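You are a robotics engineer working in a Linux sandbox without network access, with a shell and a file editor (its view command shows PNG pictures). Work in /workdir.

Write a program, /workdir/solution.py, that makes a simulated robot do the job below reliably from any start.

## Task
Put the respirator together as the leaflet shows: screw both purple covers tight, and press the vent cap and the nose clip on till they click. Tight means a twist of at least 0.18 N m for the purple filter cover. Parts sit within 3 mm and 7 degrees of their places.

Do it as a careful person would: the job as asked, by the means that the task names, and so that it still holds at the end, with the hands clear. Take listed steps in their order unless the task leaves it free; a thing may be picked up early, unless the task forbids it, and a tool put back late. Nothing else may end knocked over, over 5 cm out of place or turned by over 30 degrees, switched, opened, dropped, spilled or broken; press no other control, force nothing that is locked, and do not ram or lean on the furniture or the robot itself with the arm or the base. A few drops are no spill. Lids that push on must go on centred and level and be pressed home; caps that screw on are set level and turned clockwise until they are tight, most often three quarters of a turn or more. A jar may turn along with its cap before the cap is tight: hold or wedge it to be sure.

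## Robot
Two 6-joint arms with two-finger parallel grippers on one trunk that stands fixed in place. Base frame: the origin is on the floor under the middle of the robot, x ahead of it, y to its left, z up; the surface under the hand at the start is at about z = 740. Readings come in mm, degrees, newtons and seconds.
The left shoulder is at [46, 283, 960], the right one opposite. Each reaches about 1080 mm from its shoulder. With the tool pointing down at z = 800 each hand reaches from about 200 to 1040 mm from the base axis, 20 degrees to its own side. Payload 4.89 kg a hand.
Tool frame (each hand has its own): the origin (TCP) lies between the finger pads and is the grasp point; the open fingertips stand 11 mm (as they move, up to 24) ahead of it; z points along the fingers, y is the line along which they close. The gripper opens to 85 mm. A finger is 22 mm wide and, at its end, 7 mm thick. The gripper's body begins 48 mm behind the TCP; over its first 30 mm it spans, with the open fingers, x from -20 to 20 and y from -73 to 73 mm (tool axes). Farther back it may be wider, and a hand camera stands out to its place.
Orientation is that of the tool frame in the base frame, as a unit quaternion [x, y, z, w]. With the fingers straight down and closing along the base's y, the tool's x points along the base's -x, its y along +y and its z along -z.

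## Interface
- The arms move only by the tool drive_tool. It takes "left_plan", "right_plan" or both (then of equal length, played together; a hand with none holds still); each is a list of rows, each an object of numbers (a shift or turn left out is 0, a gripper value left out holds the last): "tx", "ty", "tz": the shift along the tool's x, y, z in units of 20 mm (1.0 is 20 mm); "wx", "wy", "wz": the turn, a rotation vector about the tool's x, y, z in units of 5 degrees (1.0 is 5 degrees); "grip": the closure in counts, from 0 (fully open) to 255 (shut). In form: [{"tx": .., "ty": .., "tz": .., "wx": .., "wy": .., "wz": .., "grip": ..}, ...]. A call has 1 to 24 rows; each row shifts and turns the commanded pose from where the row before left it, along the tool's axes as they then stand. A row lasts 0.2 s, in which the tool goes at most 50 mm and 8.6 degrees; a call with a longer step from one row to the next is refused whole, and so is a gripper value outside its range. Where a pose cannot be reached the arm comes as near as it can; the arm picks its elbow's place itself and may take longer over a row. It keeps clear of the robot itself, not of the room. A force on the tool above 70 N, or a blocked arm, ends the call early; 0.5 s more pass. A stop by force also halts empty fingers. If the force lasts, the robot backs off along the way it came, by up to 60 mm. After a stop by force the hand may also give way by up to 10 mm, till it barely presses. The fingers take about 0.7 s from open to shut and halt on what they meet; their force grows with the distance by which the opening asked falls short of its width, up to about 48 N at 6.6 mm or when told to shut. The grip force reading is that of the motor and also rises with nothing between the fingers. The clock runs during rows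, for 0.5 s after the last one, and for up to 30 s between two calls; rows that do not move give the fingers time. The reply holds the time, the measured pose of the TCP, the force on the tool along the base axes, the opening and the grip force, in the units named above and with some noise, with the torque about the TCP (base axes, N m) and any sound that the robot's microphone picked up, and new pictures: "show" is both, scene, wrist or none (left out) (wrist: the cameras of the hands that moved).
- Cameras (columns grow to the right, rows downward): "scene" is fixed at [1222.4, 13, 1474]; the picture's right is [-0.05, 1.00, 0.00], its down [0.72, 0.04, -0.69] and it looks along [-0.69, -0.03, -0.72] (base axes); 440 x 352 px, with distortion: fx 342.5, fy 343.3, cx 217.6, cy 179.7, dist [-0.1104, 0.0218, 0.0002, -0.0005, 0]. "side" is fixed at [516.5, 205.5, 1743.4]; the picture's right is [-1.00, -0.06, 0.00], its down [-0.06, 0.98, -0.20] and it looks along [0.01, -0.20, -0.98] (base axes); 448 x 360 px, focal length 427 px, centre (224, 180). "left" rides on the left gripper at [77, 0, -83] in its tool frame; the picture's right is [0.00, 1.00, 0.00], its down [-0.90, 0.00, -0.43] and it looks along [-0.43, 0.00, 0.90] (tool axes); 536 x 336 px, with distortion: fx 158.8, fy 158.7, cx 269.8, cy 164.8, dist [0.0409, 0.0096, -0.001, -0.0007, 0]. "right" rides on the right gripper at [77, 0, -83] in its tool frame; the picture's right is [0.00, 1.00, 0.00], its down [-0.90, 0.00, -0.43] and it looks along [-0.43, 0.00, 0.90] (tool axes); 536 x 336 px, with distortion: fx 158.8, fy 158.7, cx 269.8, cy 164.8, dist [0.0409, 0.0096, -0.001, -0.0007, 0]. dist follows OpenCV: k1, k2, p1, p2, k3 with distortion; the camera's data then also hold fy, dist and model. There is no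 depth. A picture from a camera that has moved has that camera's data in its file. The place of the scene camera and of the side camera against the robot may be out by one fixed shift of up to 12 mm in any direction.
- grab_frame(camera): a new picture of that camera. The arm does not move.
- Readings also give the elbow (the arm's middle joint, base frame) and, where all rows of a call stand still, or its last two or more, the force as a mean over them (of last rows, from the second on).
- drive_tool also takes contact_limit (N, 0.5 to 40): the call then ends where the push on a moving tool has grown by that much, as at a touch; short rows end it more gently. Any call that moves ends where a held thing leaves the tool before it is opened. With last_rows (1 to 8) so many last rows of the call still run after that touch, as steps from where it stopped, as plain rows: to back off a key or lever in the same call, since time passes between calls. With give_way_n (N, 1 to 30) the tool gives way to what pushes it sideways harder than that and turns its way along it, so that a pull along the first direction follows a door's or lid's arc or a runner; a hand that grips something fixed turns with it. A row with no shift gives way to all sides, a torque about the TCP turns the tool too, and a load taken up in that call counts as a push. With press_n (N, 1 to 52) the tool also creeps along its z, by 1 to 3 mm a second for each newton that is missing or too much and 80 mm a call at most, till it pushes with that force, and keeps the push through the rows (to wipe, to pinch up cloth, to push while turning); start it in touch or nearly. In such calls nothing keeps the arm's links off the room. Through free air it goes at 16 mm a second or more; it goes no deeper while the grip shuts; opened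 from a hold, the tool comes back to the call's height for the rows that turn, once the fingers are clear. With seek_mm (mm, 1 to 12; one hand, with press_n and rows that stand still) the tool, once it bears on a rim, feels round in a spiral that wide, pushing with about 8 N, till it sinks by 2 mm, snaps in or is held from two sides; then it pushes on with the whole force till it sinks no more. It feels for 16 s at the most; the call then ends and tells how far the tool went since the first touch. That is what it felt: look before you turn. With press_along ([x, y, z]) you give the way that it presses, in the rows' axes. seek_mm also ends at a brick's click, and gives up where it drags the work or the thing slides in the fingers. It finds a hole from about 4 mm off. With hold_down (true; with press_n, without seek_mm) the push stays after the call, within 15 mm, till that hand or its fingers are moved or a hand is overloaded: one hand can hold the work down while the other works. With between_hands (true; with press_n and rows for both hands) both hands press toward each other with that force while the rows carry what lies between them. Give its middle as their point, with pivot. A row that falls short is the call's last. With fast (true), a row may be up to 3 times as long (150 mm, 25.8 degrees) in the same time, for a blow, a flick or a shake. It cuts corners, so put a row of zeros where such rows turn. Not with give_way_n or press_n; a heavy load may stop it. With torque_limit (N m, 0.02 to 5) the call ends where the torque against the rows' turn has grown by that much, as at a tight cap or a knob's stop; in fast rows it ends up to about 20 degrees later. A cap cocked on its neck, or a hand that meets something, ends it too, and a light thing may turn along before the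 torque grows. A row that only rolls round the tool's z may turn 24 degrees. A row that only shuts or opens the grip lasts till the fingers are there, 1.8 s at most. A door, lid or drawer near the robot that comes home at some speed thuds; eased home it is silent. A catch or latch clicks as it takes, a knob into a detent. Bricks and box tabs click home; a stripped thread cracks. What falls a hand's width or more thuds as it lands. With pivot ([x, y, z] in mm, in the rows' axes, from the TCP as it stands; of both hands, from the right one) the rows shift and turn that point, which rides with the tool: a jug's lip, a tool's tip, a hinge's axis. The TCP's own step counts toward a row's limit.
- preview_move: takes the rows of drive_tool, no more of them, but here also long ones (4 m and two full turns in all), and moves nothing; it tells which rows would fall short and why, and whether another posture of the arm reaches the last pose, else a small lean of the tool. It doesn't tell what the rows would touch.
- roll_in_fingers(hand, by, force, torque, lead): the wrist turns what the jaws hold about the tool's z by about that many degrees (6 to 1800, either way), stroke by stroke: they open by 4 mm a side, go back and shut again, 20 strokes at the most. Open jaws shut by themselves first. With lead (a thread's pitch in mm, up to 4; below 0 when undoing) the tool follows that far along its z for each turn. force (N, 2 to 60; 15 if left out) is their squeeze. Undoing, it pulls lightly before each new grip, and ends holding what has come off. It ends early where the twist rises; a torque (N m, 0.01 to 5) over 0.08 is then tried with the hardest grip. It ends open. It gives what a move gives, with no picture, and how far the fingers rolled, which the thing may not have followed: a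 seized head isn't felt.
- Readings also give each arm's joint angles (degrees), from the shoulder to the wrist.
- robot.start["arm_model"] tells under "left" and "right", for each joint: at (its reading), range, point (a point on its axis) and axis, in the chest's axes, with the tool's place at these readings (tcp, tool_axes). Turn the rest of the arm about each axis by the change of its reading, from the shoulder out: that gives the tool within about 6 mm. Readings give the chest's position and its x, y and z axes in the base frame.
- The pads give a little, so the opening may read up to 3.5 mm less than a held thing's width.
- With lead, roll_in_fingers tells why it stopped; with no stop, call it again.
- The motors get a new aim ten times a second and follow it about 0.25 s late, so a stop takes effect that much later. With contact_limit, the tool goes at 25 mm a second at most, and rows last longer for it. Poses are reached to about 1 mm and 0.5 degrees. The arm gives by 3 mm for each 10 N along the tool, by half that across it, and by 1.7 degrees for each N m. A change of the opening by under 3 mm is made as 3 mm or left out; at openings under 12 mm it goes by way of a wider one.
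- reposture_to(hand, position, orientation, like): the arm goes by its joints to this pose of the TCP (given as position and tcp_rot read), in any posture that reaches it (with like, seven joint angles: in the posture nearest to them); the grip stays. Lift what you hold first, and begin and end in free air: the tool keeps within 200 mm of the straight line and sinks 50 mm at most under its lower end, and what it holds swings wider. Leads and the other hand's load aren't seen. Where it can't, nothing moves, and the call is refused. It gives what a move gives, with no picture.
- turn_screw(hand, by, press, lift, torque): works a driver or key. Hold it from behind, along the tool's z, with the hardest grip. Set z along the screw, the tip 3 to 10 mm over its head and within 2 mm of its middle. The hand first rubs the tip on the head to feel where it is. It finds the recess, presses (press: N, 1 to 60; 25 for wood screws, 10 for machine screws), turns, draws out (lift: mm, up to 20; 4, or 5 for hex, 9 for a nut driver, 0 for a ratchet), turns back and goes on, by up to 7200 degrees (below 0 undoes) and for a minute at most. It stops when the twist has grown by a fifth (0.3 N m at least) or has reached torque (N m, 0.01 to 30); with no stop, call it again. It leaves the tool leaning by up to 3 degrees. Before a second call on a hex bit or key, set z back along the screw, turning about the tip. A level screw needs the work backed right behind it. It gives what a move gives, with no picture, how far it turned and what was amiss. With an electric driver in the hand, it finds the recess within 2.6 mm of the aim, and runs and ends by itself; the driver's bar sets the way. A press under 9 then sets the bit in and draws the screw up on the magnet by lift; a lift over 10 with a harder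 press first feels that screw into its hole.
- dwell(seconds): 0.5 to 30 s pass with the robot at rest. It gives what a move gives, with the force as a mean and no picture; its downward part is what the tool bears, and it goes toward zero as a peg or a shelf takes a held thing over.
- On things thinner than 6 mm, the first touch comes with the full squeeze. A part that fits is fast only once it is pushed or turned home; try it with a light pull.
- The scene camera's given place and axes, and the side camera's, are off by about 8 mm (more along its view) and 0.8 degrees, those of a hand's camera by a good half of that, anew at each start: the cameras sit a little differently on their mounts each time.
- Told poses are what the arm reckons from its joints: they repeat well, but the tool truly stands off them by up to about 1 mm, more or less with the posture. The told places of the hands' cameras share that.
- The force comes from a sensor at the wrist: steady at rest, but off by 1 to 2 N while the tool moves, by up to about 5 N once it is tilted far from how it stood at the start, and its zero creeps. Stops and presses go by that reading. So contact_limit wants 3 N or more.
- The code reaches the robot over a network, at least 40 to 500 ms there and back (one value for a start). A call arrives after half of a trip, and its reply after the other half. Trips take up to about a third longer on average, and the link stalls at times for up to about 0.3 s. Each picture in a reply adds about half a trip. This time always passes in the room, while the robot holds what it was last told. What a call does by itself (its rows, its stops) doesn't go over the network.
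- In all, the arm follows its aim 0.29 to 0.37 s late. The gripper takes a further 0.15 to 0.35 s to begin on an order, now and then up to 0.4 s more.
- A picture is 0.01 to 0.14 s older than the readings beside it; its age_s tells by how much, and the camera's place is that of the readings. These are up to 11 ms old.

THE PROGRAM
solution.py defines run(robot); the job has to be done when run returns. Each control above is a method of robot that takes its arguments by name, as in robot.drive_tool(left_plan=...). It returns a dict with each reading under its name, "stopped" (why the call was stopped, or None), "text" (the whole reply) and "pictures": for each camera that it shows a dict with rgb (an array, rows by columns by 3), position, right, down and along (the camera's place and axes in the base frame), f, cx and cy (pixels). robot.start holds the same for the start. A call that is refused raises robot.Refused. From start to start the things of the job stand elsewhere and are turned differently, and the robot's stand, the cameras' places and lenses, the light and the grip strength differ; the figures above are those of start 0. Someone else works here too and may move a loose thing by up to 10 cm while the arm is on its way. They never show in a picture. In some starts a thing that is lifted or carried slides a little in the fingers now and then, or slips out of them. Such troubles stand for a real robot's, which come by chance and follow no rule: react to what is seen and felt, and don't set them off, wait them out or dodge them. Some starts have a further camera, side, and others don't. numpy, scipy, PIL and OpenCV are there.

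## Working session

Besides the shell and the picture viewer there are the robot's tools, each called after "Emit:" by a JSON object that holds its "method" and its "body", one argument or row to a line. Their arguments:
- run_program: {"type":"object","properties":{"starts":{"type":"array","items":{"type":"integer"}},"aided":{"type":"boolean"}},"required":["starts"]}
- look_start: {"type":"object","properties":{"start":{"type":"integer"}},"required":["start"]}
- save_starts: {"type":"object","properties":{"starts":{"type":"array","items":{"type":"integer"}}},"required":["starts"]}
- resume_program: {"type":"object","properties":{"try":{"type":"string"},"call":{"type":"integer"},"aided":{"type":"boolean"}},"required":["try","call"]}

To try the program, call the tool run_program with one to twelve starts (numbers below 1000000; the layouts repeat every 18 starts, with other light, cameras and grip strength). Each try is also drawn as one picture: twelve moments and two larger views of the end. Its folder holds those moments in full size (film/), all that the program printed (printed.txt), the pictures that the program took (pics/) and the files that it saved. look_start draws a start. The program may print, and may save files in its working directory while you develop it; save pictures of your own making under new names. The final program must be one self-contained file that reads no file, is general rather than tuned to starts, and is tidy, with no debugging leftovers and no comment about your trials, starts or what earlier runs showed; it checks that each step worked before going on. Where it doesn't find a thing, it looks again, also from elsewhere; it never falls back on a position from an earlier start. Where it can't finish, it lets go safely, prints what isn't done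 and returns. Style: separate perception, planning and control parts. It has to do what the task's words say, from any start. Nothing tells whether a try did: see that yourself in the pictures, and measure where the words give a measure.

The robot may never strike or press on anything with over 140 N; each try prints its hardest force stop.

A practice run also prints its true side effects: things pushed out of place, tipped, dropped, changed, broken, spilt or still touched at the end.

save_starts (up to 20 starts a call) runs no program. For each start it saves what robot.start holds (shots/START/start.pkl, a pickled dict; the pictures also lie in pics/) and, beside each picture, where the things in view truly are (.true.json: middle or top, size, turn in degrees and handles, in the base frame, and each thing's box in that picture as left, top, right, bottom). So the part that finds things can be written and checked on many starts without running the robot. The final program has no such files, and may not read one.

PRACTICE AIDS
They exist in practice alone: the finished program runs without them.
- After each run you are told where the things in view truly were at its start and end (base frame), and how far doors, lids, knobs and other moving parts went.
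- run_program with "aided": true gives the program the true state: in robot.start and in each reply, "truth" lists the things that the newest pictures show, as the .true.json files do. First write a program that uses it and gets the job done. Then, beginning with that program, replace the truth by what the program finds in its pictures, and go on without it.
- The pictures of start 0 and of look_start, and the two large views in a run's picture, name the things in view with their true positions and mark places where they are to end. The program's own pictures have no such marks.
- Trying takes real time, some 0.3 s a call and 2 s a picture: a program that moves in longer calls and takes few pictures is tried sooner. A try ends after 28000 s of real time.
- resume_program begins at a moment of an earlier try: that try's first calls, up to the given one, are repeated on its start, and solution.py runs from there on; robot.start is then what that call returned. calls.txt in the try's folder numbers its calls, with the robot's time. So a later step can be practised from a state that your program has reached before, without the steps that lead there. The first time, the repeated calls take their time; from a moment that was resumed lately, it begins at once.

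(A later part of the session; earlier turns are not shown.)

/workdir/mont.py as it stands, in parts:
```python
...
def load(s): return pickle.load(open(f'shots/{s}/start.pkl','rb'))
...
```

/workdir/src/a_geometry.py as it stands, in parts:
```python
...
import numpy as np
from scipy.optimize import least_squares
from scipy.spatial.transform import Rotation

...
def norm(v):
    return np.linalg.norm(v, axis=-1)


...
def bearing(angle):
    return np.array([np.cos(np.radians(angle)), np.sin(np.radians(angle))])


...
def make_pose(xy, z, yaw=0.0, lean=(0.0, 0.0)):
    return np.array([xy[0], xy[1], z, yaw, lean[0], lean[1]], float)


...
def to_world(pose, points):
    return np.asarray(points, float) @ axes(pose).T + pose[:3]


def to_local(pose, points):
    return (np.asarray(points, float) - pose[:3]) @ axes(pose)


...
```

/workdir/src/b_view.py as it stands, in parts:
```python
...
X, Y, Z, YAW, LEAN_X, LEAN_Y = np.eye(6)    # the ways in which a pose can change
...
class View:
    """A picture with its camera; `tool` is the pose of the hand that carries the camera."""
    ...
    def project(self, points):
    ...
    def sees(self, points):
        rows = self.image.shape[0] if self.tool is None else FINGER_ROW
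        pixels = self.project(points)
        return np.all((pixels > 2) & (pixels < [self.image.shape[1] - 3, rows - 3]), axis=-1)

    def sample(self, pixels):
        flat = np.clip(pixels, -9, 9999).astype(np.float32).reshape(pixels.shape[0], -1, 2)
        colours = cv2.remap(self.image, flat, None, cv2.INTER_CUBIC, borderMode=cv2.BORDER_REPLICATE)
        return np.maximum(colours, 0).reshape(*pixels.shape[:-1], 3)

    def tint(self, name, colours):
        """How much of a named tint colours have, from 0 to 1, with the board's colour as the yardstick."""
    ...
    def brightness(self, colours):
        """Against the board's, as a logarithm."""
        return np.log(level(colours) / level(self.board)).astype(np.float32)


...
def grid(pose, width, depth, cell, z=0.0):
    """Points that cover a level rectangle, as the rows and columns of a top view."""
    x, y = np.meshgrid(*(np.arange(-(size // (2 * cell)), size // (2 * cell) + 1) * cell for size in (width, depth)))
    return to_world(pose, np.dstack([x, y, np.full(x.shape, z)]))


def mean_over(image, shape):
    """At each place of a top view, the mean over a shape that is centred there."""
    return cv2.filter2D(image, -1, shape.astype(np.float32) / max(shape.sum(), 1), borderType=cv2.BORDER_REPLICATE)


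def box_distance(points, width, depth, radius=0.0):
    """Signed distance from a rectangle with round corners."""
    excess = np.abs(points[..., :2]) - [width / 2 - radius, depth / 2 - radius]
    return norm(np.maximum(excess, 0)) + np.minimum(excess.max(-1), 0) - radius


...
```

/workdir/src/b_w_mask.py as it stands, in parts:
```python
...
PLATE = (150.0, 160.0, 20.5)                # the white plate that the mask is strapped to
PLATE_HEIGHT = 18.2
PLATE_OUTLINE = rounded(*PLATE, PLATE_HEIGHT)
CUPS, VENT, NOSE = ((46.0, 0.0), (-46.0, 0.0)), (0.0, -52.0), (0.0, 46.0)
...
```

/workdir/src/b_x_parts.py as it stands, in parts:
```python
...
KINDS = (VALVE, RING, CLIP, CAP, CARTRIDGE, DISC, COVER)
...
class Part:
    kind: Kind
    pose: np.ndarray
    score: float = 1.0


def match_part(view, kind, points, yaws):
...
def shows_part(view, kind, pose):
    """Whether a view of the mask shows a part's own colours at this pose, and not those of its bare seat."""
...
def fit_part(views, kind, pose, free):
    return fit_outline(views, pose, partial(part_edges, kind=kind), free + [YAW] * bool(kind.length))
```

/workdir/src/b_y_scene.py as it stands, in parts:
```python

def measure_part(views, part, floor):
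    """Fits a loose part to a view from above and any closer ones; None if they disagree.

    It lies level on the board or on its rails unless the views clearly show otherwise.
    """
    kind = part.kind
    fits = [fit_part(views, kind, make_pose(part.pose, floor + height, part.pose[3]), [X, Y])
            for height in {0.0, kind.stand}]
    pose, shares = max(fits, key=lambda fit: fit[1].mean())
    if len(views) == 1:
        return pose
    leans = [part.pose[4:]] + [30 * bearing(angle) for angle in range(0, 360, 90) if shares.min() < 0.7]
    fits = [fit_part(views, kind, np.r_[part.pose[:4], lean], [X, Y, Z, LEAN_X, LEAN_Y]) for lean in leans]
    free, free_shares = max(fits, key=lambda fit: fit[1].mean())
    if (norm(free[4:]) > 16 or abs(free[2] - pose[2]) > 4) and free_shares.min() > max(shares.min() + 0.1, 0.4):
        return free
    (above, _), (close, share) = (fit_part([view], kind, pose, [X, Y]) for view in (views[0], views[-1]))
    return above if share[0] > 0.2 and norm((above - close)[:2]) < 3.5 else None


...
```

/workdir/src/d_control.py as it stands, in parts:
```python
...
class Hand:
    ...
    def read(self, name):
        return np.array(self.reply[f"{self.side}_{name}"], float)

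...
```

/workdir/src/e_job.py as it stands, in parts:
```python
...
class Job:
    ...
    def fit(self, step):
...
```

Emit:
{"method": "run_program", "body": {
  "starts": [3007,2003,3009,3012,3014,3016],
  "aided": true
}}

```text
start 3007: the program ran to its end; ended at 789 s after 462 calls; force stops 0; side effects: none; picture: runs/041_start3007/film.png
truly, at the start (base frame, mm): respirator mask middle [783.0, -42.0, 789.0], turned -115.0 degrees; blue valve disc middle [895.0, 31.0, 754.0], turned -107.0 degrees; blue valve disc middle [454.0, -58.0, 751.0], turned 72.0 degrees; blue valve disc middle [438.0, -153.0, 754.0], turned -154.0 degrees; orange sealing ring middle [755.0, 136.0, 759.0], turned -135.0 degrees; grey filter cartridge middle [639.0, -165.0, 762.0], turned -119.0 degrees; white filter disc middle [851.0, 175.0, 759.0], turned -135.0 degrees; orange sealing ring middle [543.0, -76.0, 759.0], turned -135.0 degrees; grey filter cartridge middle [710.0, -229.0, 762.0], turned 120.0 degrees; white filter disc middle [504.0, -172.0, 759.0], turned -135.0 degrees; purple filter cover middle [890.0, 259.0, 769.0], turned 175.0 degrees; purple filter cover middle [550.0, -320.0, 769.0], turned 10.0 degrees; silver vent cap middle [1018.0, 54.0, 759.0], turned -17.0 degrees; yellow nose clip middle [651.0, 47.0, 755.0], turned -62.0 degrees; leaflet middle [906.0, -268.0, 873.0], turned -134.0 degrees; teal project board middle [716.0, -37.0, 748.0], turned -135.0 degrees
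truly, at the end (base frame, mm): respirator mask middle [783.0, -42.0, 789.0], turned -115.0 degrees; blue valve disc middle [763.0, -84.0, 822.0], turned -108.0 degrees; blue valve disc middle [803.0, 0.0, 822.0], turned 72.0 degrees; blue valve disc middle [736.0, -19.0, 824.0], turned -156.0 degrees; orange sealing ring middle [777.0, 73.0, 751.0], turned -4.0 degrees; grey filter cartridge middle [764.0, -83.0, 833.0], turned -124.0 degrees; white filter disc middle [696.0, -122.0, 751.0], turned 26.0 degrees; orange sealing ring middle [913.0, -99.0, 757.0], turned 127.0 degrees; grey filter cartridge middle [803.0, 0.0, 833.0], turned 125.0 degrees; white filter disc middle [777.0, -148.0, 751.0], turned 135.0 degrees; purple filter cover middle [890.0, 259.0, 769.0], turned 176.0 degrees; purple filter cover middle [550.0, -320.0, 769.0], turned 10.0 degrees; silver vent cap middle [1018.0, 54.0, 759.0], turned -17.0 degrees; yellow nose clip middle [651.0, 47.0, 755.0], turned -62.0 degrees; teal project board middle [716.0, -37.0, 748.0], turned -135.0 degrees; leaflet middle [906.0, -268.0, 873.0], turned -134.0 degrees
o:-102,-54,2/180=nograsp | o:-100,-53,2/180=nograsp | w:100,40,2/180=nograsp | w:-38,4,99/5 | w:E the arm fell short | w:100,40,2/180=nograsp

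start 2003: the program ran to its end; ended at 951 s after 534 calls; force stops 0; side effects: none; picture: runs/041_start2003/film.png
truly, at the start (base frame, mm): respirator mask middle [746.0, -33.0, 789.0], turned 130.0 degrees; blue valve disc middle [617.0, 88.0, 754.0], turned -154.0 degrees; blue valve disc middle [744.0, 276.0, 754.0], turned -118.0 degrees; blue valve disc middle [559.0, -101.0, 754.0], turned 151.0 degrees; orange sealing ring middle [720.0, 171.0, 759.0], turned -135.0 degrees; grey filter cartridge middle [791.0, 100.0, 762.0], turned -135.0 degrees; white filter disc middle [815.0, 210.0, 759.0], turned -135.0 degrees; orange sealing ring middle [508.0, -41.0, 759.0], turned -135.0 degrees; grey filter cartridge middle [617.0, -156.0, 762.0], turned -172.0 degrees; white filter disc middle [469.0, -136.0, 759.0], turned -135.0 degrees; purple filter cover middle [932.0, 105.0, 769.0], turned -31.0 degrees; purple filter cover middle [531.0, -295.0, 769.0], turned 29.0 degrees; silver vent cap middle [667.0, 213.0, 759.0], turned -176.0 degrees; yellow nose clip middle [592.0, -228.0, 755.0], turned 164.0 degrees; leaflet middle [920.0, -173.0, 873.0], turned -132.0 degrees; teal project board middle [681.0, -2.0, 748.0], turned -135.0 degrees
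truly, at the end (base frame, mm): respirator mask middle [746.0, -33.0, 789.0], turned 130.0 degrees; blue valve disc middle [717.0, 2.0, 822.0], turned -147.0 degrees; blue valve disc middle [786.0, 0.0, 824.0], turned -118.0 degrees; blue valve disc middle [776.0, -69.0, 822.0], turned 156.0 degrees; orange sealing ring middle [717.0, 3.0, 819.0], turned -138.0 degrees; grey filter cartridge middle [776.0, -69.0, 835.0], turned -135.0 degrees; white filter disc middle [781.0, -132.0, 751.0], turned -108.0 degrees; orange sealing ring middle [786.0, 0.0, 815.0], turned -103.0 degrees; grey filter cartridge middle [717.0, 2.0, 835.0], turned -177.0 degrees; white filter disc middle [906.0, -15.0, 751.0], turned 150.0 degrees; purple filter cover middle [932.0, 105.0, 769.0], turned -31.0 degrees; purple filter cover middle [531.0, -295.0, 769.0], turned 29.0 degrees; silver vent cap middle [667.0, 213.0, 759.0], turned -176.0 degrees; yellow nose clip middle [592.0, -228.0, 755.0], turned 164.0 degrees; teal project board middle [681.0, -2.0, 748.0], turned -135.0 degrees; leaflet middle [920.0, -173.0, 873.0], turned -132.0 degrees
o:41,4,81/25=nograsp | o:-6,-43,76/27=met someth | w:50,-86,17/45=did not cl | w:49,-96,13/31 | w:-98,37,2/180=nograsp

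start 3009: the program ran to its end; ended at 718 s after 455 calls; force stops 0; side effects: none; picture: runs/041_start3009/film.png
truly, at the start (base frame, mm): respirator mask middle [681.0, -2.0, 789.0], turned -135.0 degrees; blue valve disc middle [602.0, 202.0, 754.0], turned 89.0 degrees; blue valve disc middle [709.0, 303.0, 754.0], turned -68.0 degrees; blue valve disc middle [774.0, 153.0, 754.0], turned -158.0 degrees; orange sealing ring middle [684.0, 206.0, 759.0], turned -135.0 degrees; grey filter cartridge middle [905.0, 102.0, 762.0], turned 41.0 degrees; white filter disc middle [780.0, 245.0, 759.0], turned -135.0 degrees; orange sealing ring middle [472.0, -6.0, 759.0], turned -135.0 degrees; grey filter cartridge middle [616.0, -156.0, 762.0], turned 8.0 degrees; white filter disc middle [433.0, -101.0, 759.0], turned -135.0 degrees; purple filter cover middle [886.0, 237.0, 769.0], turned 104.0 degrees; purple filter cover middle [469.0, -219.0, 769.0], turned -54.0 degrees; silver vent cap middle [790.0, 336.0, 759.0], turned -93.0 degrees; yellow nose clip middle [378.0, -121.0, 755.0], turned -23.0 degrees; leaflet middle [908.0, -134.0, 873.0], turned -127.0 degrees; teal project board middle [646.0, 33.0, 748.0], turned -135.0 degrees
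truly, at the end (base frame, mm): respirator mask middle [681.0, -2.0, 789.0], turned -135.0 degrees; blue valve disc middle [648.0, -35.0, 822.0], turned 83.0 degrees; blue valve disc middle [714.0, 31.0, 822.0], turned -71.0 degrees; blue valve disc middle [644.0, 35.0, 824.0], turned -174.0 degrees; orange sealing ring middle [648.0, -35.0, 819.0], turned -146.0 degrees; grey filter cartridge middle [714.0, 30.0, 833.0], turned 46.0 degrees; white filter disc middle [808.0, -57.0, 748.0], turned -115.0 degrees; orange sealing ring middle [859.0, -25.0, 757.0], turned -10.0 degrees; grey filter cartridge middle [649.0, -35.0, 835.0], turned 9.0 degrees; white filter disc middle [714.0, 35.0, 848.0], turned -144.0 degrees; purple filter cover middle [886.0, 237.0, 769.0], turned 104.0 degrees; purple filter cover middle [469.0, -219.0, 769.0], turned -54.0 degrees; silver vent cap middle [790.0, 336.0, 759.0], turned -93.0 degrees; yellow nose clip middle [378.0, -121.0, 755.0], turned -23.0 degrees; teal project board middle [646.0, 33.0, 748.0], turned -135.0 degrees; leaflet middle [908.0, -134.0, 873.0], turned -127.0 degrees
o:33,6,82/0 | o:47,-1,77/14=nograsp | o:-110,143,8/36=nograsp | w:-50,129,-1/15=nograsp | w:-52,-3,99/5=did not cl

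start 3012: the program ran to its end; ended at 858 s after 555 calls; force stops 0; side effects: none; picture: runs/041_start3012/film.png
truly, at the start (base frame, mm): respirator mask middle [725.0, -64.0, 789.0], turned 50.0 degrees; blue valve disc middle [831.0, 306.0, 754.0], turned -111.0 degrees; blue valve disc middle [542.0, 16.0, 754.0], turned 120.0 degrees; blue valve disc middle [651.0, 109.0, 754.0], turned 66.0 degrees; orange sealing ring middle [720.0, 171.0, 759.0], turned -135.0 degrees; grey filter cartridge middle [901.0, 221.0, 762.0], turned 39.0 degrees; white filter disc middle [815.0, 210.0, 759.0], turned -135.0 degrees; orange sealing ring middle [508.0, -41.0, 759.0], turned -135.0 degrees; grey filter cartridge middle [832.0, 72.0, 762.0], turned 172.0 degrees; white filter disc middle [469.0, -136.0, 759.0], turned -135.0 degrees; purple filter cover middle [972.0, 90.0, 769.0], turned 164.0 degrees; purple filter cover middle [507.0, -264.0, 769.0], turned -153.0 degrees; silver vent cap middle [766.0, 255.0, 759.0], turned 26.0 degrees; yellow nose clip middle [404.0, -184.0, 755.0], turned 130.0 degrees; teal project board middle [681.0, -2.0, 748.0], turned -135.0 degrees; leaflet middle [894.0, -234.0, 873.0], turned -132.0 degrees
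truly, at the end (base frame, mm): respirator mask middle [725.0, -64.0, 789.0], turned 50.0 degrees; blue valve disc middle [764.0, -98.0, 824.0], turned -116.0 degrees; blue valve disc middle [754.0, -29.0, 822.0], turned 114.0 degrees; blue valve disc middle [695.0, -100.0, 822.0], turned 61.0 degrees; orange sealing ring middle [913.0, -41.0, 766.0], turned 128.0 degrees; grey filter cartridge middle [696.0, -100.0, 834.0], turned 39.0 degrees; white filter disc middle [731.0, 8.0, 778.0], turned 99.0 degrees; orange sealing ring middle [764.0, -93.0, 820.0], turned -132.0 degrees; grey filter cartridge middle [755.0, -29.0, 833.0], turned 168.0 degrees; white filter disc middle [697.0, -103.0, 849.0], turned -155.0 degrees; purple filter cover middle [972.0, 90.0, 769.0], turned 164.0 degrees; purple filter cover middle [507.0, -264.0, 769.0], turned -153.0 degrees; silver vent cap middle [766.0, 255.0, 759.0], turned 26.0 degrees; yellow nose clip middle [404.0, -184.0, 755.0], turned 130.0 degrees; teal project board middle [681.0, -2.0, 748.0], turned -135.0 degrees; leaflet middle [894.0, -234.0, 873.0], turned -132.0 degrees
o:40,-10,82/0 | o:55,-12,82/0 | o:138,-131,17/90=nograsp | o:3,-49,71/12=met someth | w:108,21,2/0 | w:47,-8,99/3 | w:59,40,29/161=nograsp | w:-51,-7,101/4=did not cl

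start 3014: the program ran to its end; ended at 735 s after 442 calls; force stops 0; side effects: none; picture: runs/041_start3014/film.png
truly, at the start (base frame, mm): respirator mask middle [710.0, -111.0, 789.0], turned -135.0 degrees; blue valve disc middle [713.0, 188.0, 754.0], turned 141.0 degrees; blue valve disc middle [493.0, -18.0, 752.0], turned -119.0 degrees; blue valve disc middle [400.0, -168.0, 754.0], turned 145.0 degrees; orange sealing ring middle [713.0, 97.0, 759.0], turned -135.0 degrees; grey filter cartridge middle [849.0, -63.0, 762.0], turned -46.0 degrees; white filter disc middle [809.0, 137.0, 759.0], turned -135.0 degrees; orange sealing ring middle [502.0, -115.0, 759.0], turned -135.0 degrees; grey filter cartridge middle [614.0, -256.0, 762.0], turned 28.0 degrees; white filter disc middle [463.0, -211.0, 759.0], turned -135.0 degrees; purple filter cover middle [769.0, 25.0, 769.0], turned 65.0 degrees; purple filter cover middle [383.0, -261.0, 769.0], turned -43.0 degrees; silver vent cap middle [658.0, 17.0, 759.0], turned 166.0 degrees; yellow nose clip middle [562.0, -56.0, 755.0], turned 43.0 degrees; leaflet middle [875.0, -320.0, 873.0], turned -130.0 degrees; teal project board middle [675.0, -76.0, 748.0], turned -135.0 degrees
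truly, at the end (base frame, mm): respirator mask middle [710.0, -111.0, 789.0], turned -135.0 degrees; blue valve disc middle [673.0, -74.0, 824.0], turned 140.0 degrees; blue valve disc middle [678.0, -144.0, 822.0], turned -112.0 degrees; blue valve disc middle [743.0, -79.0, 822.0], turned 141.0 degrees; orange sealing ring middle [679.0, -144.0, 819.0], turned -130.0 degrees; grey filter cartridge middle [678.0, -144.0, 835.0], turned -46.0 degrees; white filter disc middle [743.0, -79.0, 848.0], turned -96.0 degrees; orange sealing ring middle [743.0, -79.0, 819.0], turned -131.0 degrees; grey filter cartridge middle [743.0, -78.0, 835.0], turned 28.0 degrees; white filter disc middle [641.0, -181.0, 751.0], turned -132.0 degrees; purple filter cover middle [769.0, 25.0, 769.0], turned 65.0 degrees; purple filter cover middle [383.0, -261.0, 769.0], turned -43.0 degrees; silver vent cap middle [658.0, 17.0, 759.0], turned 166.0 degrees; yellow nose clip middle [562.0, -56.0, 755.0], turned 43.0 degrees; teal project board middle [675.0, -76.0, 748.0], turned -135.0 degrees; leaflet middle [875.0, -320.0, 873.0], turned -130.0 degrees
o:43,2,79/19=nograsp | o:-45,2,78/18=nograsp | w:98,-0,2/0=nograsp | w:-47,1,99/0=seat

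start 3016: the program ran to its end; ended at 1042 s after 615 calls; force stops 0; side effects: none; picture: runs/041_start3016/film.png
truly, at the start (base frame, mm): respirator mask middle [716.0, -37.0, 789.0], turned -135.0 degrees; blue valve disc middle [433.0, -63.0, 754.0], turned 96.0 degrees; blue valve disc middle [635.0, -256.0, 754.0], turned 48.0 degrees; blue valve disc middle [565.0, 125.0, 751.0], turned 63.0 degrees; orange sealing ring middle [720.0, 171.0, 759.0], turned -135.0 degrees; grey filter cartridge middle [660.0, 110.0, 762.0], turned -175.0 degrees; white filter disc middle [815.0, 210.0, 759.0], turned -135.0 degrees; orange sealing ring middle [508.0, -41.0, 759.0], turned -135.0 degrees; grey filter cartridge middle [658.0, -170.0, 762.0], turned 33.0 degrees; white filter disc middle [469.0, -136.0, 759.0], turned -135.0 degrees; purple filter cover middle [983.0, 170.0, 769.0], turned -108.0 degrees; purple filter cover middle [477.0, -237.0, 769.0], turned -53.0 degrees; silver vent cap middle [769.0, 99.0, 759.0], turned 94.0 degrees; yellow nose clip middle [538.0, -156.0, 755.0], turned -13.0 degrees; leaflet middle [857.0, -256.0, 873.0], turned -137.0 degrees; teal project board middle [681.0, -2.0, 748.0], turned -135.0 degrees
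truly, at the end (base frame, mm): respirator mask middle [716.0, -38.0, 789.0], turned -135.0 degrees; blue valve disc middle [683.0, -70.0, 822.0], turned 91.0 degrees; blue valve disc middle [748.0, -5.0, 822.0], turned 53.0 degrees; blue valve disc middle [679.0, -1.0, 824.0], turned 65.0 degrees; orange sealing ring middle [790.0, 21.0, 763.0], turned -68.0 degrees; grey filter cartridge middle [749.0, -5.0, 833.0], turned -169.0 degrees; white filter disc middle [685.0, -71.0, 848.0], turned -132.0 degrees; orange sealing ring middle [684.0, -71.0, 819.0], turned 103.0 degrees; grey filter cartridge middle [684.0, -70.0, 835.0], turned 39.0 degrees; white filter disc middle [603.0, -88.0, 751.0], turned -11.0 degrees; purple filter cover middle [983.0, 170.0, 769.0], turned -108.0 degrees; purple filter cover middle [477.0, -237.0, 769.0], turned -52.0 degrees; silver vent cap middle [769.0, 99.0, 759.0], turned 94.0 degrees; yellow nose clip middle [538.0, -156.0, 755.0], turned -13.0 degrees; leaflet middle [857.0, -256.0, 873.0], turned -137.0 degrees; teal project board middle [681.0, -2.0, 748.0], turned -135.0 degrees
o:-10,-10,78/24 | o:E the arm fell short | o:47,15,82/0 | o:E the arm fell short | o:36,3,82/0 | o:E the arm fell short | o:46,3,80/21=nograsp | o:-94,10,14/152=nograsp | w:45,3,101/3=seat | w:116,-45,2/180=nograsp
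```

```bash
cd /workdir; mkdir -p dev/strays; for d in runs/041_start*; do cp $d/cases.pkl dev/strays/$(basename $d).pkl; done
cat > dev/st.py <<'E'
import pickle, glob, sys, numpy as np
ns = {}
src = ''.join(open(f).read() for f in sorted(glob.glob('/workdir/src/*.py')))
import types; M = types.ModuleType('sol'); sys.modules['sol'] = M; exec(src, M.__dict__)
from sol import *
np.set_printoptions(suppress=True, linewidth=200, precision=1)
def cases():
    for f in sorted(glob.glob('/workdir/dev/strays/*.pkl')):
        for k, c in enumerate(pickle.load(open(f, 'rb'))):
            c['name'] = f'{f.split("/")[-1][:-4].replace("_start","/")}.{k}'
            c['views'] = [View(l['pic'], l['mount'], l['pose']) for l in c['logs']]
            c['K'] = [k for k in KINDS if k.name == c['kind']][0]
            c['local'] = to_local(c['mask'], c['truth']['centre'])
            yield c
E
cat > /tmp/v.py <<'E'
import sys; sys.path.insert(0,'/workdir/dev')
from st import *
from PIL import Image, ImageDraw
cs=list(cases()); print(len(cs))
S=Image.new('RGB',(8*190,5*190))
for k,c in enumerate(cs[:40]):
    p=np.array(c['truth']['centre'])
    v=min(range(5),key=lambda i:norm(c['views'][i].eye[:2]-p[:2]))
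    u=c['views'][v].project(p[None])[0]
    im=Image.fromarray(c['logs'][v]['pic']['rgb']).crop((int(u[0])-45,int(u[1])-45,int(u[0])+45,int(u[1])+45)).resize((190,190),Image.BICUBIC)
    ImageDraw.Draw(im).text((2,2),f"{c['name'][4:]} {c['local'].round()} {c['truth']['tilt']}",fill=(255,255,0))
    S.paste(im,(190*(k%8),190*(k//8)))
S.save('/workdir/view/a.png')
E
python3 /tmp/v.py
```

```text
34
```

View /workdir/view/a.png

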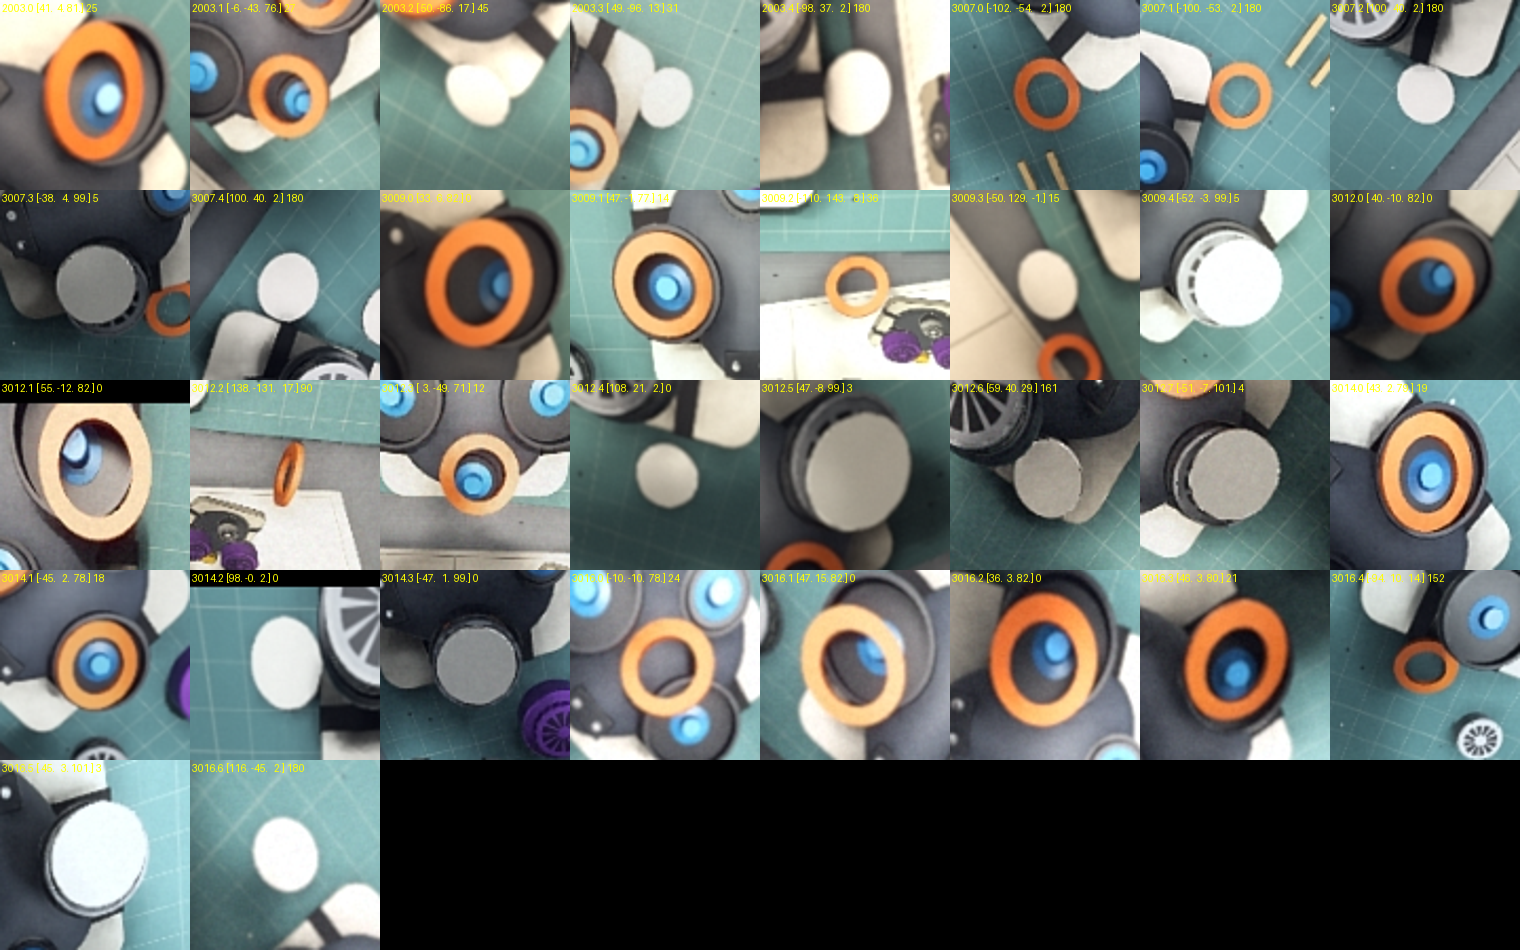

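```bash
cd /workdir; cat > /tmp/f.py <<'E'
import sys, time; sys.path.insert(0,'/workdir/dev')
from st import *
from multiprocessing import Pool
from scipy.ndimage import maximum_filter

def seeds(views, kind, area, span=300, cell=3.0):
    offsets = grid(np.zeros(6), kind.width + 20, kind.width + 20, cell)
    distance = kind.distance(offsets)
    inside, around = (distance < -2) & (norm(offsets) >= kind.bore / 2), (distance > 2) & (distance < 9)
    points = np.array([grid(area, span + 70, span + 70, cell, z) for z in range(5, 110, 9)])
    scores = []
    for view in views:
        colours = view.sample(view.project(points.reshape(-1, *points.shape[2:]))).reshape(points.shape)
        shade = view.tint(kind.tint, colours) * np.clip(view.brightness(colours) + 0.9, 0, 1) * view.sees(points)
        scores.append([mean_over(layer, inside) - mean_over(layer, around) for layer in shade.astype(np.float32)])
    scores = np.sort(scores, axis=0)[-3:].mean(0)
    scores[norm(points[..., :2] - area[:2]) > span / 2] = -1
    peaks = (scores == maximum_filter(scores, 5)) & (scores > 0.15)
    order = np.argsort(-scores[peaks])
    return points[peaks][order], scores[peaks][order]

def one(i):
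    c = CS[i]; kind = c['K']; t = np.array(c['truth']['centre']); t0 = time.time()
    P, S = seeds(c['views'], kind, c['mask'])
    d = norm(P - t); k = int(d.argmin())
    out = []
    for p in P[:10]:
        fits = []
        for lean in [(0, 0)] + [30 * bearing(a) for a in range(0, 360, 90)]:
            pose = make_pose(p, p[2] - kind.face, 0, lean)
            for _ in range(2):
                pose, shares = fit_part(c['views'], kind, pose, [X, Y, Z, LEAN_X, LEAN_Y])
            fits.append((np.sort(shares)[-3:].mean(), pose, shares))
        s, pose, shares = max(fits, key=lambda f: f[0])
        shown = sum(shows_part(v, kind, pose) for v in c['views'])
        e = to_world(pose, [0, 0, 2.5]) - t
        out.append((s, shown, e, norm(pose[4:]), to_local(c['mask'], pose[:3]), shares))
    out.sort(key=lambda o: -o[0])
    good = [o for o in out if norm(o[2]) < 6]; bad = [o for o in out if norm(o[2]) >= 6]
    txt = f"{c['name']} {kind.name[:4]} {c['local'].round()}/{c['truth']['tilt']} seed#{k}/{len(P)} d={d[k]:.0f} | "
    txt += (f"s={good[0][0]:.2f} n={good[0][1]} e={good[0][2]} tilt={good[0][3]:.0f}" if good else 'NONE') + ' | '
    txt += ' '.join(f"{o[0]:.2f}n{o[1]}@{o[4].round()}" for o in bad[:2]) + f' {time.time() - t0:.0f}s'
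    return txt
CS = list(cases())
with Pool(8) as p: print('\n'.join(p.map(one, range(len(CS)))))
E
nproc; OMP_NUM_THREADS=1 OPENBLAS_NUM_THREADS=1 python3 /tmp/f.py
```

```text
2
041/2003.0 seal [41.  4. 81.]/25 seed#0/15 d=5 | s=0.87 n=5 e=[ 0.  -0.1 -0.3] tilt=23 | 0.32n0@[-51. -56.  10.] 0.30n2@[47. -8.  4.] 56s
041/2003.1 seal [ -6. -43.  76.]/27 seed#1/15 d=2 | s=0.88 n=5 e=[ 1.3 -0.6 -0.2] tilt=26 | 0.89n4@[41.  5. 78.] 0.32n4@[  2. -75.  -0.] 56s
041/2003.2 filt [ 50. -86.  17.]/45 seed#1/28 d=8 | s=0.81 n=4 e=[-0.3  0.4 -0. ] tilt=46 | 0.50n3@[52. 58. 16.] 0.49n1@[-56. -61.   4.] 64s
041/2003.3 filt [ 49. -96.  13.]/31 seed#3/42 d=8 | s=0.86 n=4 e=[ 1.1 -0.2  0.4] tilt=34 | 0.87n5@[ -88. -134.    2.] 0.59n3@[-52.  58.  15.] 64s
041/2003.4 filt [-98.  37.   2.]/180 seed#4/37 d=3 | s=0.79 n=3 e=[0.  0.4 0.4] tilt=3 | 0.90n4@[ -88. -134.    2.] 0.58n0@[46. -1. 92.] 62s
041/3007.0 seal [-102.  -54.    2.]/180 seed#0/6 d=3 | s=0.90 n=4 e=[-0.2 -0.5  2.7] tilt=6 | 0.37n4@[ -26. -159.  -11.] 0.36n4@[ -18. -162.   -5.] 36s
041/3007.1 seal [-100.  -53.    2.]/180 seed#0/9 d=12 | s=0.87 n=5 e=[-0.6  1.4  2.6] tilt=4 | 0.92n5@[ -3. 143.   8.] 0.53n5@[  2. 138.  25.] 51s
041/3007.2 filt [100.  40.   2.]/180 seed#0/43 d=4 | s=0.83 n=4 e=[-0.   1.5  0.8] tilt=7 | 0.54n3@[51. 58. 21.] 0.48n1@[ 56. -62.   5.] 54s
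041/3007.3 filt [-38.   4.  99.]/5 seed#5/33 d=5 | s=0.86 n=4 e=[ 0.  -0.1  0.7] tilt=8 | 0.79n4@[99. 40. -0.] 0.51n2@[52. 58. 16.] 61s
041/3007.4 filt [100.  40.   2.]/180 seed#1/39 d=4 | s=0.77 n=5 e=[0.1 1.5 1.2] tilt=7 | 0.83n3@[110. -45.   2.] 0.55n0@[-44.  -1.  96.] 59s
041/3009.0 seal [33.  6. 82.]/0 seed#0/14 d=4 | s=0.92 n=4 e=[-0.   0.1  1. ] tilt=1 | 0.32n3@[58. -5.  3.] 0.31n2@[34. -6. -9.] 53s
041/3009.1 seal [47. -1. 77.]/14 seed#0/10 d=2 | s=0.94 n=5 e=[-0.1 -0.7  0.9] tilt=15 | 0.33n4@[75. 19. -8.] 0.31n5@[68.  8. 53.] 55s
041/3009.2 seal [-110.  143.    8.]/36 seed#4/13 d=63 | s=0.93 n=5 e=[-0.7  0.3  0.8] tilt=33 | 0.95n5@[48. -1. 75.] 0.34n4@[77. 15. -8.] 58s
041/3009.3 filt [-50. 129.  -1.]/15 seed#3/39 d=8 | s=1.00 n=4 e=[0.  0.1 0.5] tilt=19 | 0.56n2@[-51.  58.  18.] 0.50n1@[-55. -61.   6.] 59s
041/3009.4 filt [-52.  -3.  99.]/5 seed#4/40 d=5 | s=0.88 n=4 e=[-1.2 -0.1  1.5] tilt=2 | 1.00n4@[-50. 128.  -2.] 0.50n4@[-51.  58.  21.] 59s
041/3012.0 seal [ 40. -10.  82.]/0 seed#0/8 d=4 | s=0.97 n=5 e=[-0.  -0.4  1.5] tilt=3 | 0.31n2@[73. -3.  0.] 0.23n4@[  54. -148.   41.] 40s
041/3012.1 seal [ 55. -12.  82.]/0 seed#0/11 d=5 | s=0.92 n=5 e=[-0.6  0.9  2.5] tilt=5 | 0.37n2@[ 98. -35. -11.] 0.31n3@[94. -6. -3.] 51s
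041/3012.2 seal [ 138. -131.   17.]/90 seed#0/1 d=103 | NONE | 0.28n1@[  79. -114.   80.] 7s
041/3012.3 seal [  3. -49.  71.]/12 seed#0/9 d=6 | s=0.91 n=5 e=[-0.1  1.6  0.6] tilt=12 | 0.50n5@[  0. -57.  57.] 0.32n4@[ -2. -41.  15.] 52s
041/3012.4 filt [108.  21.   2.]/0 seed#0/45 d=3 | s=0.91 n=2 e=[-0.1 -0.2  1.4] tilt=5 | 0.56n3@[51. 57. 19.] 0.49n1@[ 56. -62.   4.] 57s
041/3012.5 filt [47. -8. 99.]/3 seed#0/34 d=5 | s=0.90 n=3 e=[-0.5  0.  -0.2] tilt=5 | 0.51n3@[-53.  57.  22.] 0.51n0@[-44.   2. 101.] 56s
041/3012.6 filt [59. 40. 29.]/161 seed#1/27 d=6 | s=0.63 n=2 e=[-1.1  2.4  1.2] tilt=26 | 0.47n5@[-50.  57.  25.] 0.45n1@[ 57. -62.   3.] 54s
041/3012.7 filt [-51.  -7. 101.]/4 seed#1/31 d=3 | s=0.82 n=5 e=[0.3 2.  2.2] tilt=6 | 0.52n3@[59. 42. 29.] 0.49n4@[-51.  58.  20.] 57s
041/3014.0 seal [43.  2. 79.]/19 seed#0/10 d=7 | s=0.86 n=4 e=[-0.5 -0.5  0.1] tilt=19 | 0.47n5@[  68. -149.  -10.] 0.47n5@[  60. -132.   24.] 52s
041/3014.1 seal [-45.   2.  78.]/18 seed#0/13 d=2 | s=0.88 n=5 e=[0.  0.2 2.8] tilt=24 | 0.89n4@[44.  2. 78.] 0.33n4@[42. 18. 10.] 54s
041/3014.2 filt [98. -0.  2.]/0 seed#0/36 d=3 | s=0.85 n=2 e=[-0.5 -0.5  0.3] tilt=6 | 0.53n2@[-51.  58.  19.] 0.52n0@[55. 59.  8.] 51s
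041/3014.3 filt [-47.   1.  99.]/0 seed#1/35 d=5 | s=0.74 n=4 e=[-0.9  0.5  3.1] tilt=7 | 0.73n3@[98. -0.  1.] 0.61n0@[ -55. -133.    3.] 59s
041/3016.0 seal [-10. -10.  78.]/24 seed#0/10 d=3 | s=0.94 n=5 e=[ 0.8 -0.4 -0.4] tilt=24 | 0.34n5@[-3. -2. 51.] 0.31n3@[-29.   2. -11.] 41s
041/3016.1 seal [47. 15. 82.]/0 seed#0/14 d=5 | s=0.89 n=5 e=[ 1.2 -0.8  1.7] tilt=6 | 0.35n4@[52. 34. 14.] 0.28n4@[46.  8. 12.] 54s
041/3016.2 seal [36.  3. 82.]/0 seed#0/8 d=5 | s=0.98 n=4 e=[ 1.1 -0.8  1. ] tilt=1 | 0.32n3@[61. -7.  2.] 0.31n3@[36. -7.  1.] 41s
041/3016.3 seal [46.  3. 80.]/21 seed#0/5 d=3 | s=0.93 n=4 e=[ 0.8 -0.1 -0.6] tilt=20 | 0.27n1@[50. 61.  9.] 0.24n1@[ 79. -28.   2.] 25s
041/3016.4 seal [-94.  10.  14.]/152 seed#1/6 d=2 | s=0.79 n=4 e=[1.1 0.3 1.1] tilt=34 | 0.92n5@[47.  5. 78.] 0.26n1@[ 77. -27.  -1.] 31s
041/3016.5 filt [ 45.   3. 101.]/3 seed#1/27 d=3 | s=0.76 n=4 e=[-0.1 -0.1  0.1] tilt=5 | 0.56n4@[53. 58. 14.] 0.53n0@[-134.  -62.   11.] 60s
041/3016.6 filt [116. -45.   2.]/180 seed#6/41 d=4 | s=0.63 n=3 e=[ 0.  -0.6  1.7] tilt=7 | 0.74n4@[45.  1. 99.] 0.63n0@[-137.  -60.    5.] 15s
```

```bash
cd /workdir; python3 - <<'E'
import re
p='src/a_geometry.py'; s=open(p).read()
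s=s.replace("from scipy.optimize import least_squares\n","from scipy.ndimage import maximum_filter\nfrom scipy.optimize import least_squares\n"); open(p,'w').write(s)

p='src/b_x_parts.py'; s=open(p).read()
s=s.replace('''    pose: np.ndarray
    score: float = 1.0
''','''    pose: np.ndarray
    score: float = 1.0
    views: tuple = ()                       # in which it was found, if it has strayed onto the mask or against it
''')
s=s.replace('''def measure_part(views, part, floor):
    """Fits a loose part to a view from above and any closer ones; None if they disagree.

    It lies level on the board or on its rails unless the views clearly show otherwise.
    """
    kind = part.kind
''','''def fit_stray(views, kind, pose):
    """Fits a part at any height and tilt, and tells how well the three best views show it so."""
    pose, shares = fit_part(views, kind, pose, [X, Y, Z, LEAN_X, LEAN_Y])
    if norm(pose[4:]) < 10:
        pose, shares = fit_part(views, kind, pose * (X + Y + Z), [X, Y, Z])
    return pose, np.sort(shares)[-3:].mean()


def find_strays(views, kind, mask, cell=3.0):
    """The thin parts of a kind that views from all sides show on the mask or close around it."""
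    offsets = grid(np.zeros(6), kind.width + 20, kind.width + 20, cell)
    distance = kind.distance(offsets)
    inside, around = (distance < -2) & (norm(offsets) >= kind.bore / 2), (distance > 2) & (distance < 9)
    points = np.array([grid(mask, 330, 330, cell, z) for z in range(5, 110, 9)])
    scores = []
    for view in views:
        colours = view.sample(view.project(points))
        shade = view.tint(kind.tint, colours) * np.clip(view.brightness(colours) + 0.9, 0, 1) * view.sees(points)
        scores.append([mean_over(layer, inside) - mean_over(layer, around) for layer in shade])
    scores = np.sort(scores, axis=0)[-3:].mean(0) * (box_distance(to_local(mask, points), *PLATE) < NEAR_PLATE)
    peaks = (scores == maximum_filter(scores, 5)) & (scores > 0.15)
    strays = []
    for point in points[peaks][np.argsort(-scores[peaks])[:10]]:
        leans = [(0, 0)] + [30 * bearing(angle) for angle in range(0, 360, 90)]
        fits = [fit_stray(views, kind, make_pose(point, point[2] - kind.face, 0, lean)) for lean in leans]
        pose, share = fit_stray(views, kind, max(fits, key=lambda fit: fit[1])[0])
        if share > 0.61 and sum(shows_part(view, kind, pose) for view in views) > 1:
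            strays.append(Part(kind, pose, share, tuple(views)))
    return sorted(strays, key=lambda part: -part.score)


def measure_part(views, part, floor):
    """Fits a loose part to a view from above and any closer ones; None if they disagree.

    It lies level on the board or on its rails unless the views clearly show otherwise.
    """
    kind = part.kind
    if part.views:
        return fit_stray(views, kind, part.pose)[0]
''')
open(p,'w').write(s)
p='src/b_w_mask.py'; s=open(p).read()
s=s.replace('''PLATE_OUTLINE = rounded''','''NEAR_PLATE = 45.0                           # within this distance the mask may hide a part or prop it up
PLATE_OUTLINE = rounded''')
open(p,'w').write(s)
E
cat > /tmp/g.py <<'E'
import sys, time; sys.path.insert(0,'/workdir/dev')
from st import *
from multiprocessing import Pool
def one(i):
    c = CS[i]; kind = c['K']; t = np.array(c['truth']['centre']); t0 = time.time()
    found = find_strays(c['views'], kind, c['mask'])
    return [(p.pose, p.score) for p in found], time.time() - t0
CS = list(cases())
with Pool(2) as p: R = p.map(one, range(len(CS)))
pickle.dump({c['name']: r for c, r in zip(CS, R)}, open('/tmp/found.pkl', 'wb'))
for c, (found, dt) in zip(CS, R):
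    t = np.array(c['truth']['centre']); kind = c['K']
    txt = f"{c['name']} {kind.name[:4]} {c['local'].round()}/{c['truth']['tilt']} {dt:.0f}s |"
    seen = []
    for pose, s in found:
        if any(norm(pose[:3] - q) < 15 for q in seen): continue
        seen.append(pose[:3]); e = to_world(pose, [0, 0, 2.5]) - t
        if norm(e) < 8:
            txt += f" OK {s:.2f} e={e} {norm(pose[4:]):.0f}"
            if 'near' in c:
                l = c['near']; q, s2 = fit_stray(c['views'] + [View(l['pic'], l['mount'], l['pose'])], kind, pose)
                txt += f" near {to_world(q, [0, 0, 2.5]) - t} {norm(q[4:]):.0f}"
        else: txt += f" other {s:.2f}@{to_local(c['mask'], pose[:3]).round()}"
    print(txt)
E
OMP_NUM_THREADS=1 OPENBLAS_NUM_THREADS=1 python3 /tmp/g.py
```

```text
multiprocessing.pool.RemoteTraceback: 
"""
Traceback (most recent call last):
  File "/tmp/g.py", line 6, in one
    found = find_strays(c['views'], kind, c['mask'])
            ^^^^^^^^^^^
NameError: name 'find_strays' is not defined. Did you mean: 'find_parts'?
"""

The above exception was the direct cause of the following exception:

Traceback (most recent call last):
  File "/tmp/g.py", line 9, in <module>
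    with Pool(2) as p: R = p.map(one, range(len(CS)))
                           ~~~~~^^^^^^^^^^^^^^^^^^^^^
NameError: name 'find_strays' is not defined
```

```bash
cd /workdir; grep -n "find_strays\|NEAR_PLATE\|views: tuple\|maximum_filter" src/*; grep -n "def measure_part" -A8 src/b_x_parts.py | cat -A | cut -c1-130 | head -12; pwd; ls /tmp/*.py | head -30
```

```text
src/a_geometry.py:13:from scipy.ndimage import maximum_filter
src/b_w_mask.py:8:NEAR_PLATE = 45.0                           # within this distance the mask may hide a part or prop it up
src/b_x_parts.py:51:    views: tuple = ()                       # in which it was found, if it has strayed onto the mask or against it
/workdir
/tmp/f.py
/tmp/g.py
/tmp/sol_024.py
/tmp/v.py
```

```bash
cd /workdir; python3 - <<'E'
p='src/b_y_scene.py'; s=open(p).read()
old='''def measure_part(views, part, floor):
    """Fits a loose part to a view from above and any closer ones; None if they disagree.

    It lies level on the board or on its rails unless the views clearly show otherwise.
    """
    kind = part.kind
'''
assert old in s
s=s.replace(old,'''def fit_stray(views, kind, pose):
    """Fits a part at any height and tilt, and tells how well the three best views show it so."""
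    pose, shares = fit_part(views, kind, pose, [X, Y, Z, LEAN_X, LEAN_Y])
    if norm(pose[4:]) < 10:
        pose, shares = fit_part(views, kind, pose * (X + Y + Z), [X, Y, Z])
    return pose, np.sort(shares)[-3:].mean()


def find_strays(views, kind, mask, cell=3.0):
    """The thin parts of a kind that views from all sides show on the mask or close around it."""
    offsets = grid(np.zeros(6), kind.width + 20, kind.width + 20, cell)
    distance = kind.distance(offsets)
    inside, around = (distance < -2) & (norm(offsets) >= kind.bore / 2), (distance > 2) & (distance < 9)
    points = np.array([grid(mask, 330, 330, cell, z) for z in range(5, 110, 9)])
    scores = []
    for view in views:
        colours = view.sample(view.project(points))
        shade = view.tint(kind.tint, colours) * np.clip(view.brightness(colours) + 0.9, 0, 1) * view.sees(points)
        scores.append([mean_over(layer, inside) - mean_over(layer, around) for layer in shade])
    scores = np.sort(scores, axis=0)[-3:].mean(0) * (box_distance(to_local(mask, points), *PLATE) < NEAR_PLATE)
    peaks = (scores == maximum_filter(scores, 5)) & (scores > 0.15)
    strays = []
    for point in points[peaks][np.argsort(-scores[peaks])[:10]]:
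        leans = [(0, 0)] + [30 * bearing(angle) for angle in range(0, 360, 90)]
        fits = [fit_stray(views, kind, make_pose(point, point[2] - kind.face, 0, lean)) for lean in leans]
        pose, share = fit_stray(views, kind, max(fits, key=lambda fit: fit[1])[0])
        if share > 0.61 and sum(shows_part(view, kind, pose) for view in views) > 1:
            strays.append(Part(kind, pose, share, tuple(views)))
    return sorted(strays, key=lambda part: -part.score)


'''+old+'''    if part.views:
        return fit_stray(views, kind, part.pose)[0]
''')
open(p,'w').write(s)
E
OMP_NUM_THREADS=1 OPENBLAS_NUM_THREADS=1 python3 /tmp/g.py
```

```text
041/2003.0 seal [41.  4. 81.]/25 8s | OK 0.87 e=[ 0.  -0.1 -0.3] 23
041/2003.1 seal [ -6. -43.  76.]/27 9s | other 0.89@[41.  5. 78.] OK 0.87 e=[ 1.4 -0.6 -0.2] 26 near [ 1.2 -0.6 -0.3] 26
041/2003.2 filt [ 50. -86.  17.]/45 11s | OK 0.81 e=[-0.3  0.4 -0. ] 46 near [-0.3  0.1  0.2] 46
041/2003.3 filt [ 49. -96.  13.]/31 11s | OK 0.84 e=[ 1.1 -0.2  0.3] 34 near [ 0.6 -0.3  0.5] 33 other 0.81@[ -88. -134.    1.]
041/2003.4 filt [-98.  37.   2.]/180 10s | OK 0.77 e=[-0.   0.8 -0. ] 0
041/3007.0 seal [-102.  -54.    2.]/180 4s | OK 0.88 e=[-0.2 -0.6  1.6] 0
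041/3007.1 seal [-100.  -53.    2.]/180 4s | OK 0.81 e=[-0.5  1.4  1.3] 0
041/3007.2 filt [100.  40.   2.]/180 10s | OK 0.77 e=[ 0.   1.8 -0.2] 0
041/3007.3 filt [-38.   4.  99.]/5 11s | other 0.77@[99. 40. -1.] OK 0.74 e=[-0.4 -0.4  0.1] 0 near [-0.3 -0.   1.3] 0
041/3007.4 filt [100.  40.   2.]/180 11s | OK 0.73 e=[-0.   1.7 -0.1] 0 other 0.69@[110. -45.  -1.]
041/3009.0 seal [33.  6. 82.]/0 9s | OK 0.92 e=[-0.   0.1  1. ] 0 near [-0.   0.1  0.9] 0
041/3009.1 seal [47. -1. 77.]/14 10s | OK 0.94 e=[-0.1 -0.7  0.9] 15
041/3009.2 seal [-110.  143.    8.]/36 6s | other 0.93@[48. -1. 75.] OK 0.92 e=[-0.7  0.3  0.9] 32
041/3009.3 filt [-50. 129.  -1.]/15 7s | OK 1.00 e=[0.  0.1 0.5] 19
041/3009.4 filt [-52.  -3.  99.]/5 7s | other 1.00@[-50. 128.  -2.] OK 0.83 e=[-1.2 -0.1  1.4] 0 near [-1.1 -0.   1.3] 0
041/3012.0 seal [ 40. -10.  82.]/0 6s | OK 0.97 e=[-0.2 -0.3  1.3] 0 near [-0.2 -0.3  1.3] 0
041/3012.1 seal [ 55. -12.  82.]/0 8s | OK 0.82 e=[-0.8  1.   1.4] 0 near [-0.7  1.   1.4] 0
041/3012.2 seal [ 138. -131.   17.]/90 1s |
041/3012.3 seal [  3. -49.  71.]/12 8s | OK 0.90 e=[-0.1  1.6  0.6] 12 near [-0.3  1.2  0.5] 0
041/3012.4 filt [108.  21.   2.]/0 9s | OK 0.91 e=[-0.1 -0.2  0.4] 0 near [-0.1 -0.2  0.2] 0
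041/3012.5 filt [47. -8. 99.]/3 8s | OK 0.86 e=[-0.4 -0.1  0.4] 0 near [-0.2  0.1 -0.4] 0
041/3012.6 filt [59. 40. 29.]/161 8s | OK 0.61 e=[-1.1  2.3  1.3] 26
041/3012.7 filt [-51.  -7. 101.]/4 10s | OK 0.76 e=[0.3 1.9 1. ] 0 near [0.3 1.9 1. ] 0
041/3014.0 seal [43.  2. 79.]/19 6s | OK 0.86 e=[-0.5 -0.5  0.1] 19
041/3014.1 seal [-45.   2.  78.]/18 8s | other 0.89@[44.  2. 78.] OK 0.87 e=[0.  0.2 2.8] 24
041/3014.2 filt [98. -0.  2.]/0 7s | OK 0.79 e=[-0.2 -0.6 -0. ] 0
041/3014.3 filt [-47.   1.  99.]/0 8s | other 0.73@[98. -0.  1.] OK 0.64 e=[-1.2  0.6  1.5] 0
041/3016.0 seal [-10. -10.  78.]/24 8s | OK 0.94 e=[ 0.8 -0.4 -0.4] 24 near [ 0.8 -0.4 -0.1] 24
041/3016.1 seal [47. 15. 82.]/0 8s | OK 0.85 e=[ 1.2 -0.4  0.7] 0 near [ 1.2 -0.5  0.7] 0
041/3016.2 seal [36.  3. 82.]/0 6s | OK 0.97 e=[ 1.  -0.8  1.2] 0 near [ 1.  -0.8  1.1] 0
041/3016.3 seal [46.  3. 80.]/21 3s | OK 0.91 e=[ 0.8 -0.1 -0.6] 20
041/3016.4 seal [-94.  10.  14.]/152 3s | other 0.92@[47.  5. 78.] OK 0.78 e=[1.1 0.3 1. ] 34
041/3016.5 filt [ 45.   3. 101.]/3 7s | OK 0.71 e=[-0.2 -0.1  0.9] 0
041/3016.6 filt [116. -45.   2.]/180 7s | other 0.64@[46.  2. 96.]
```

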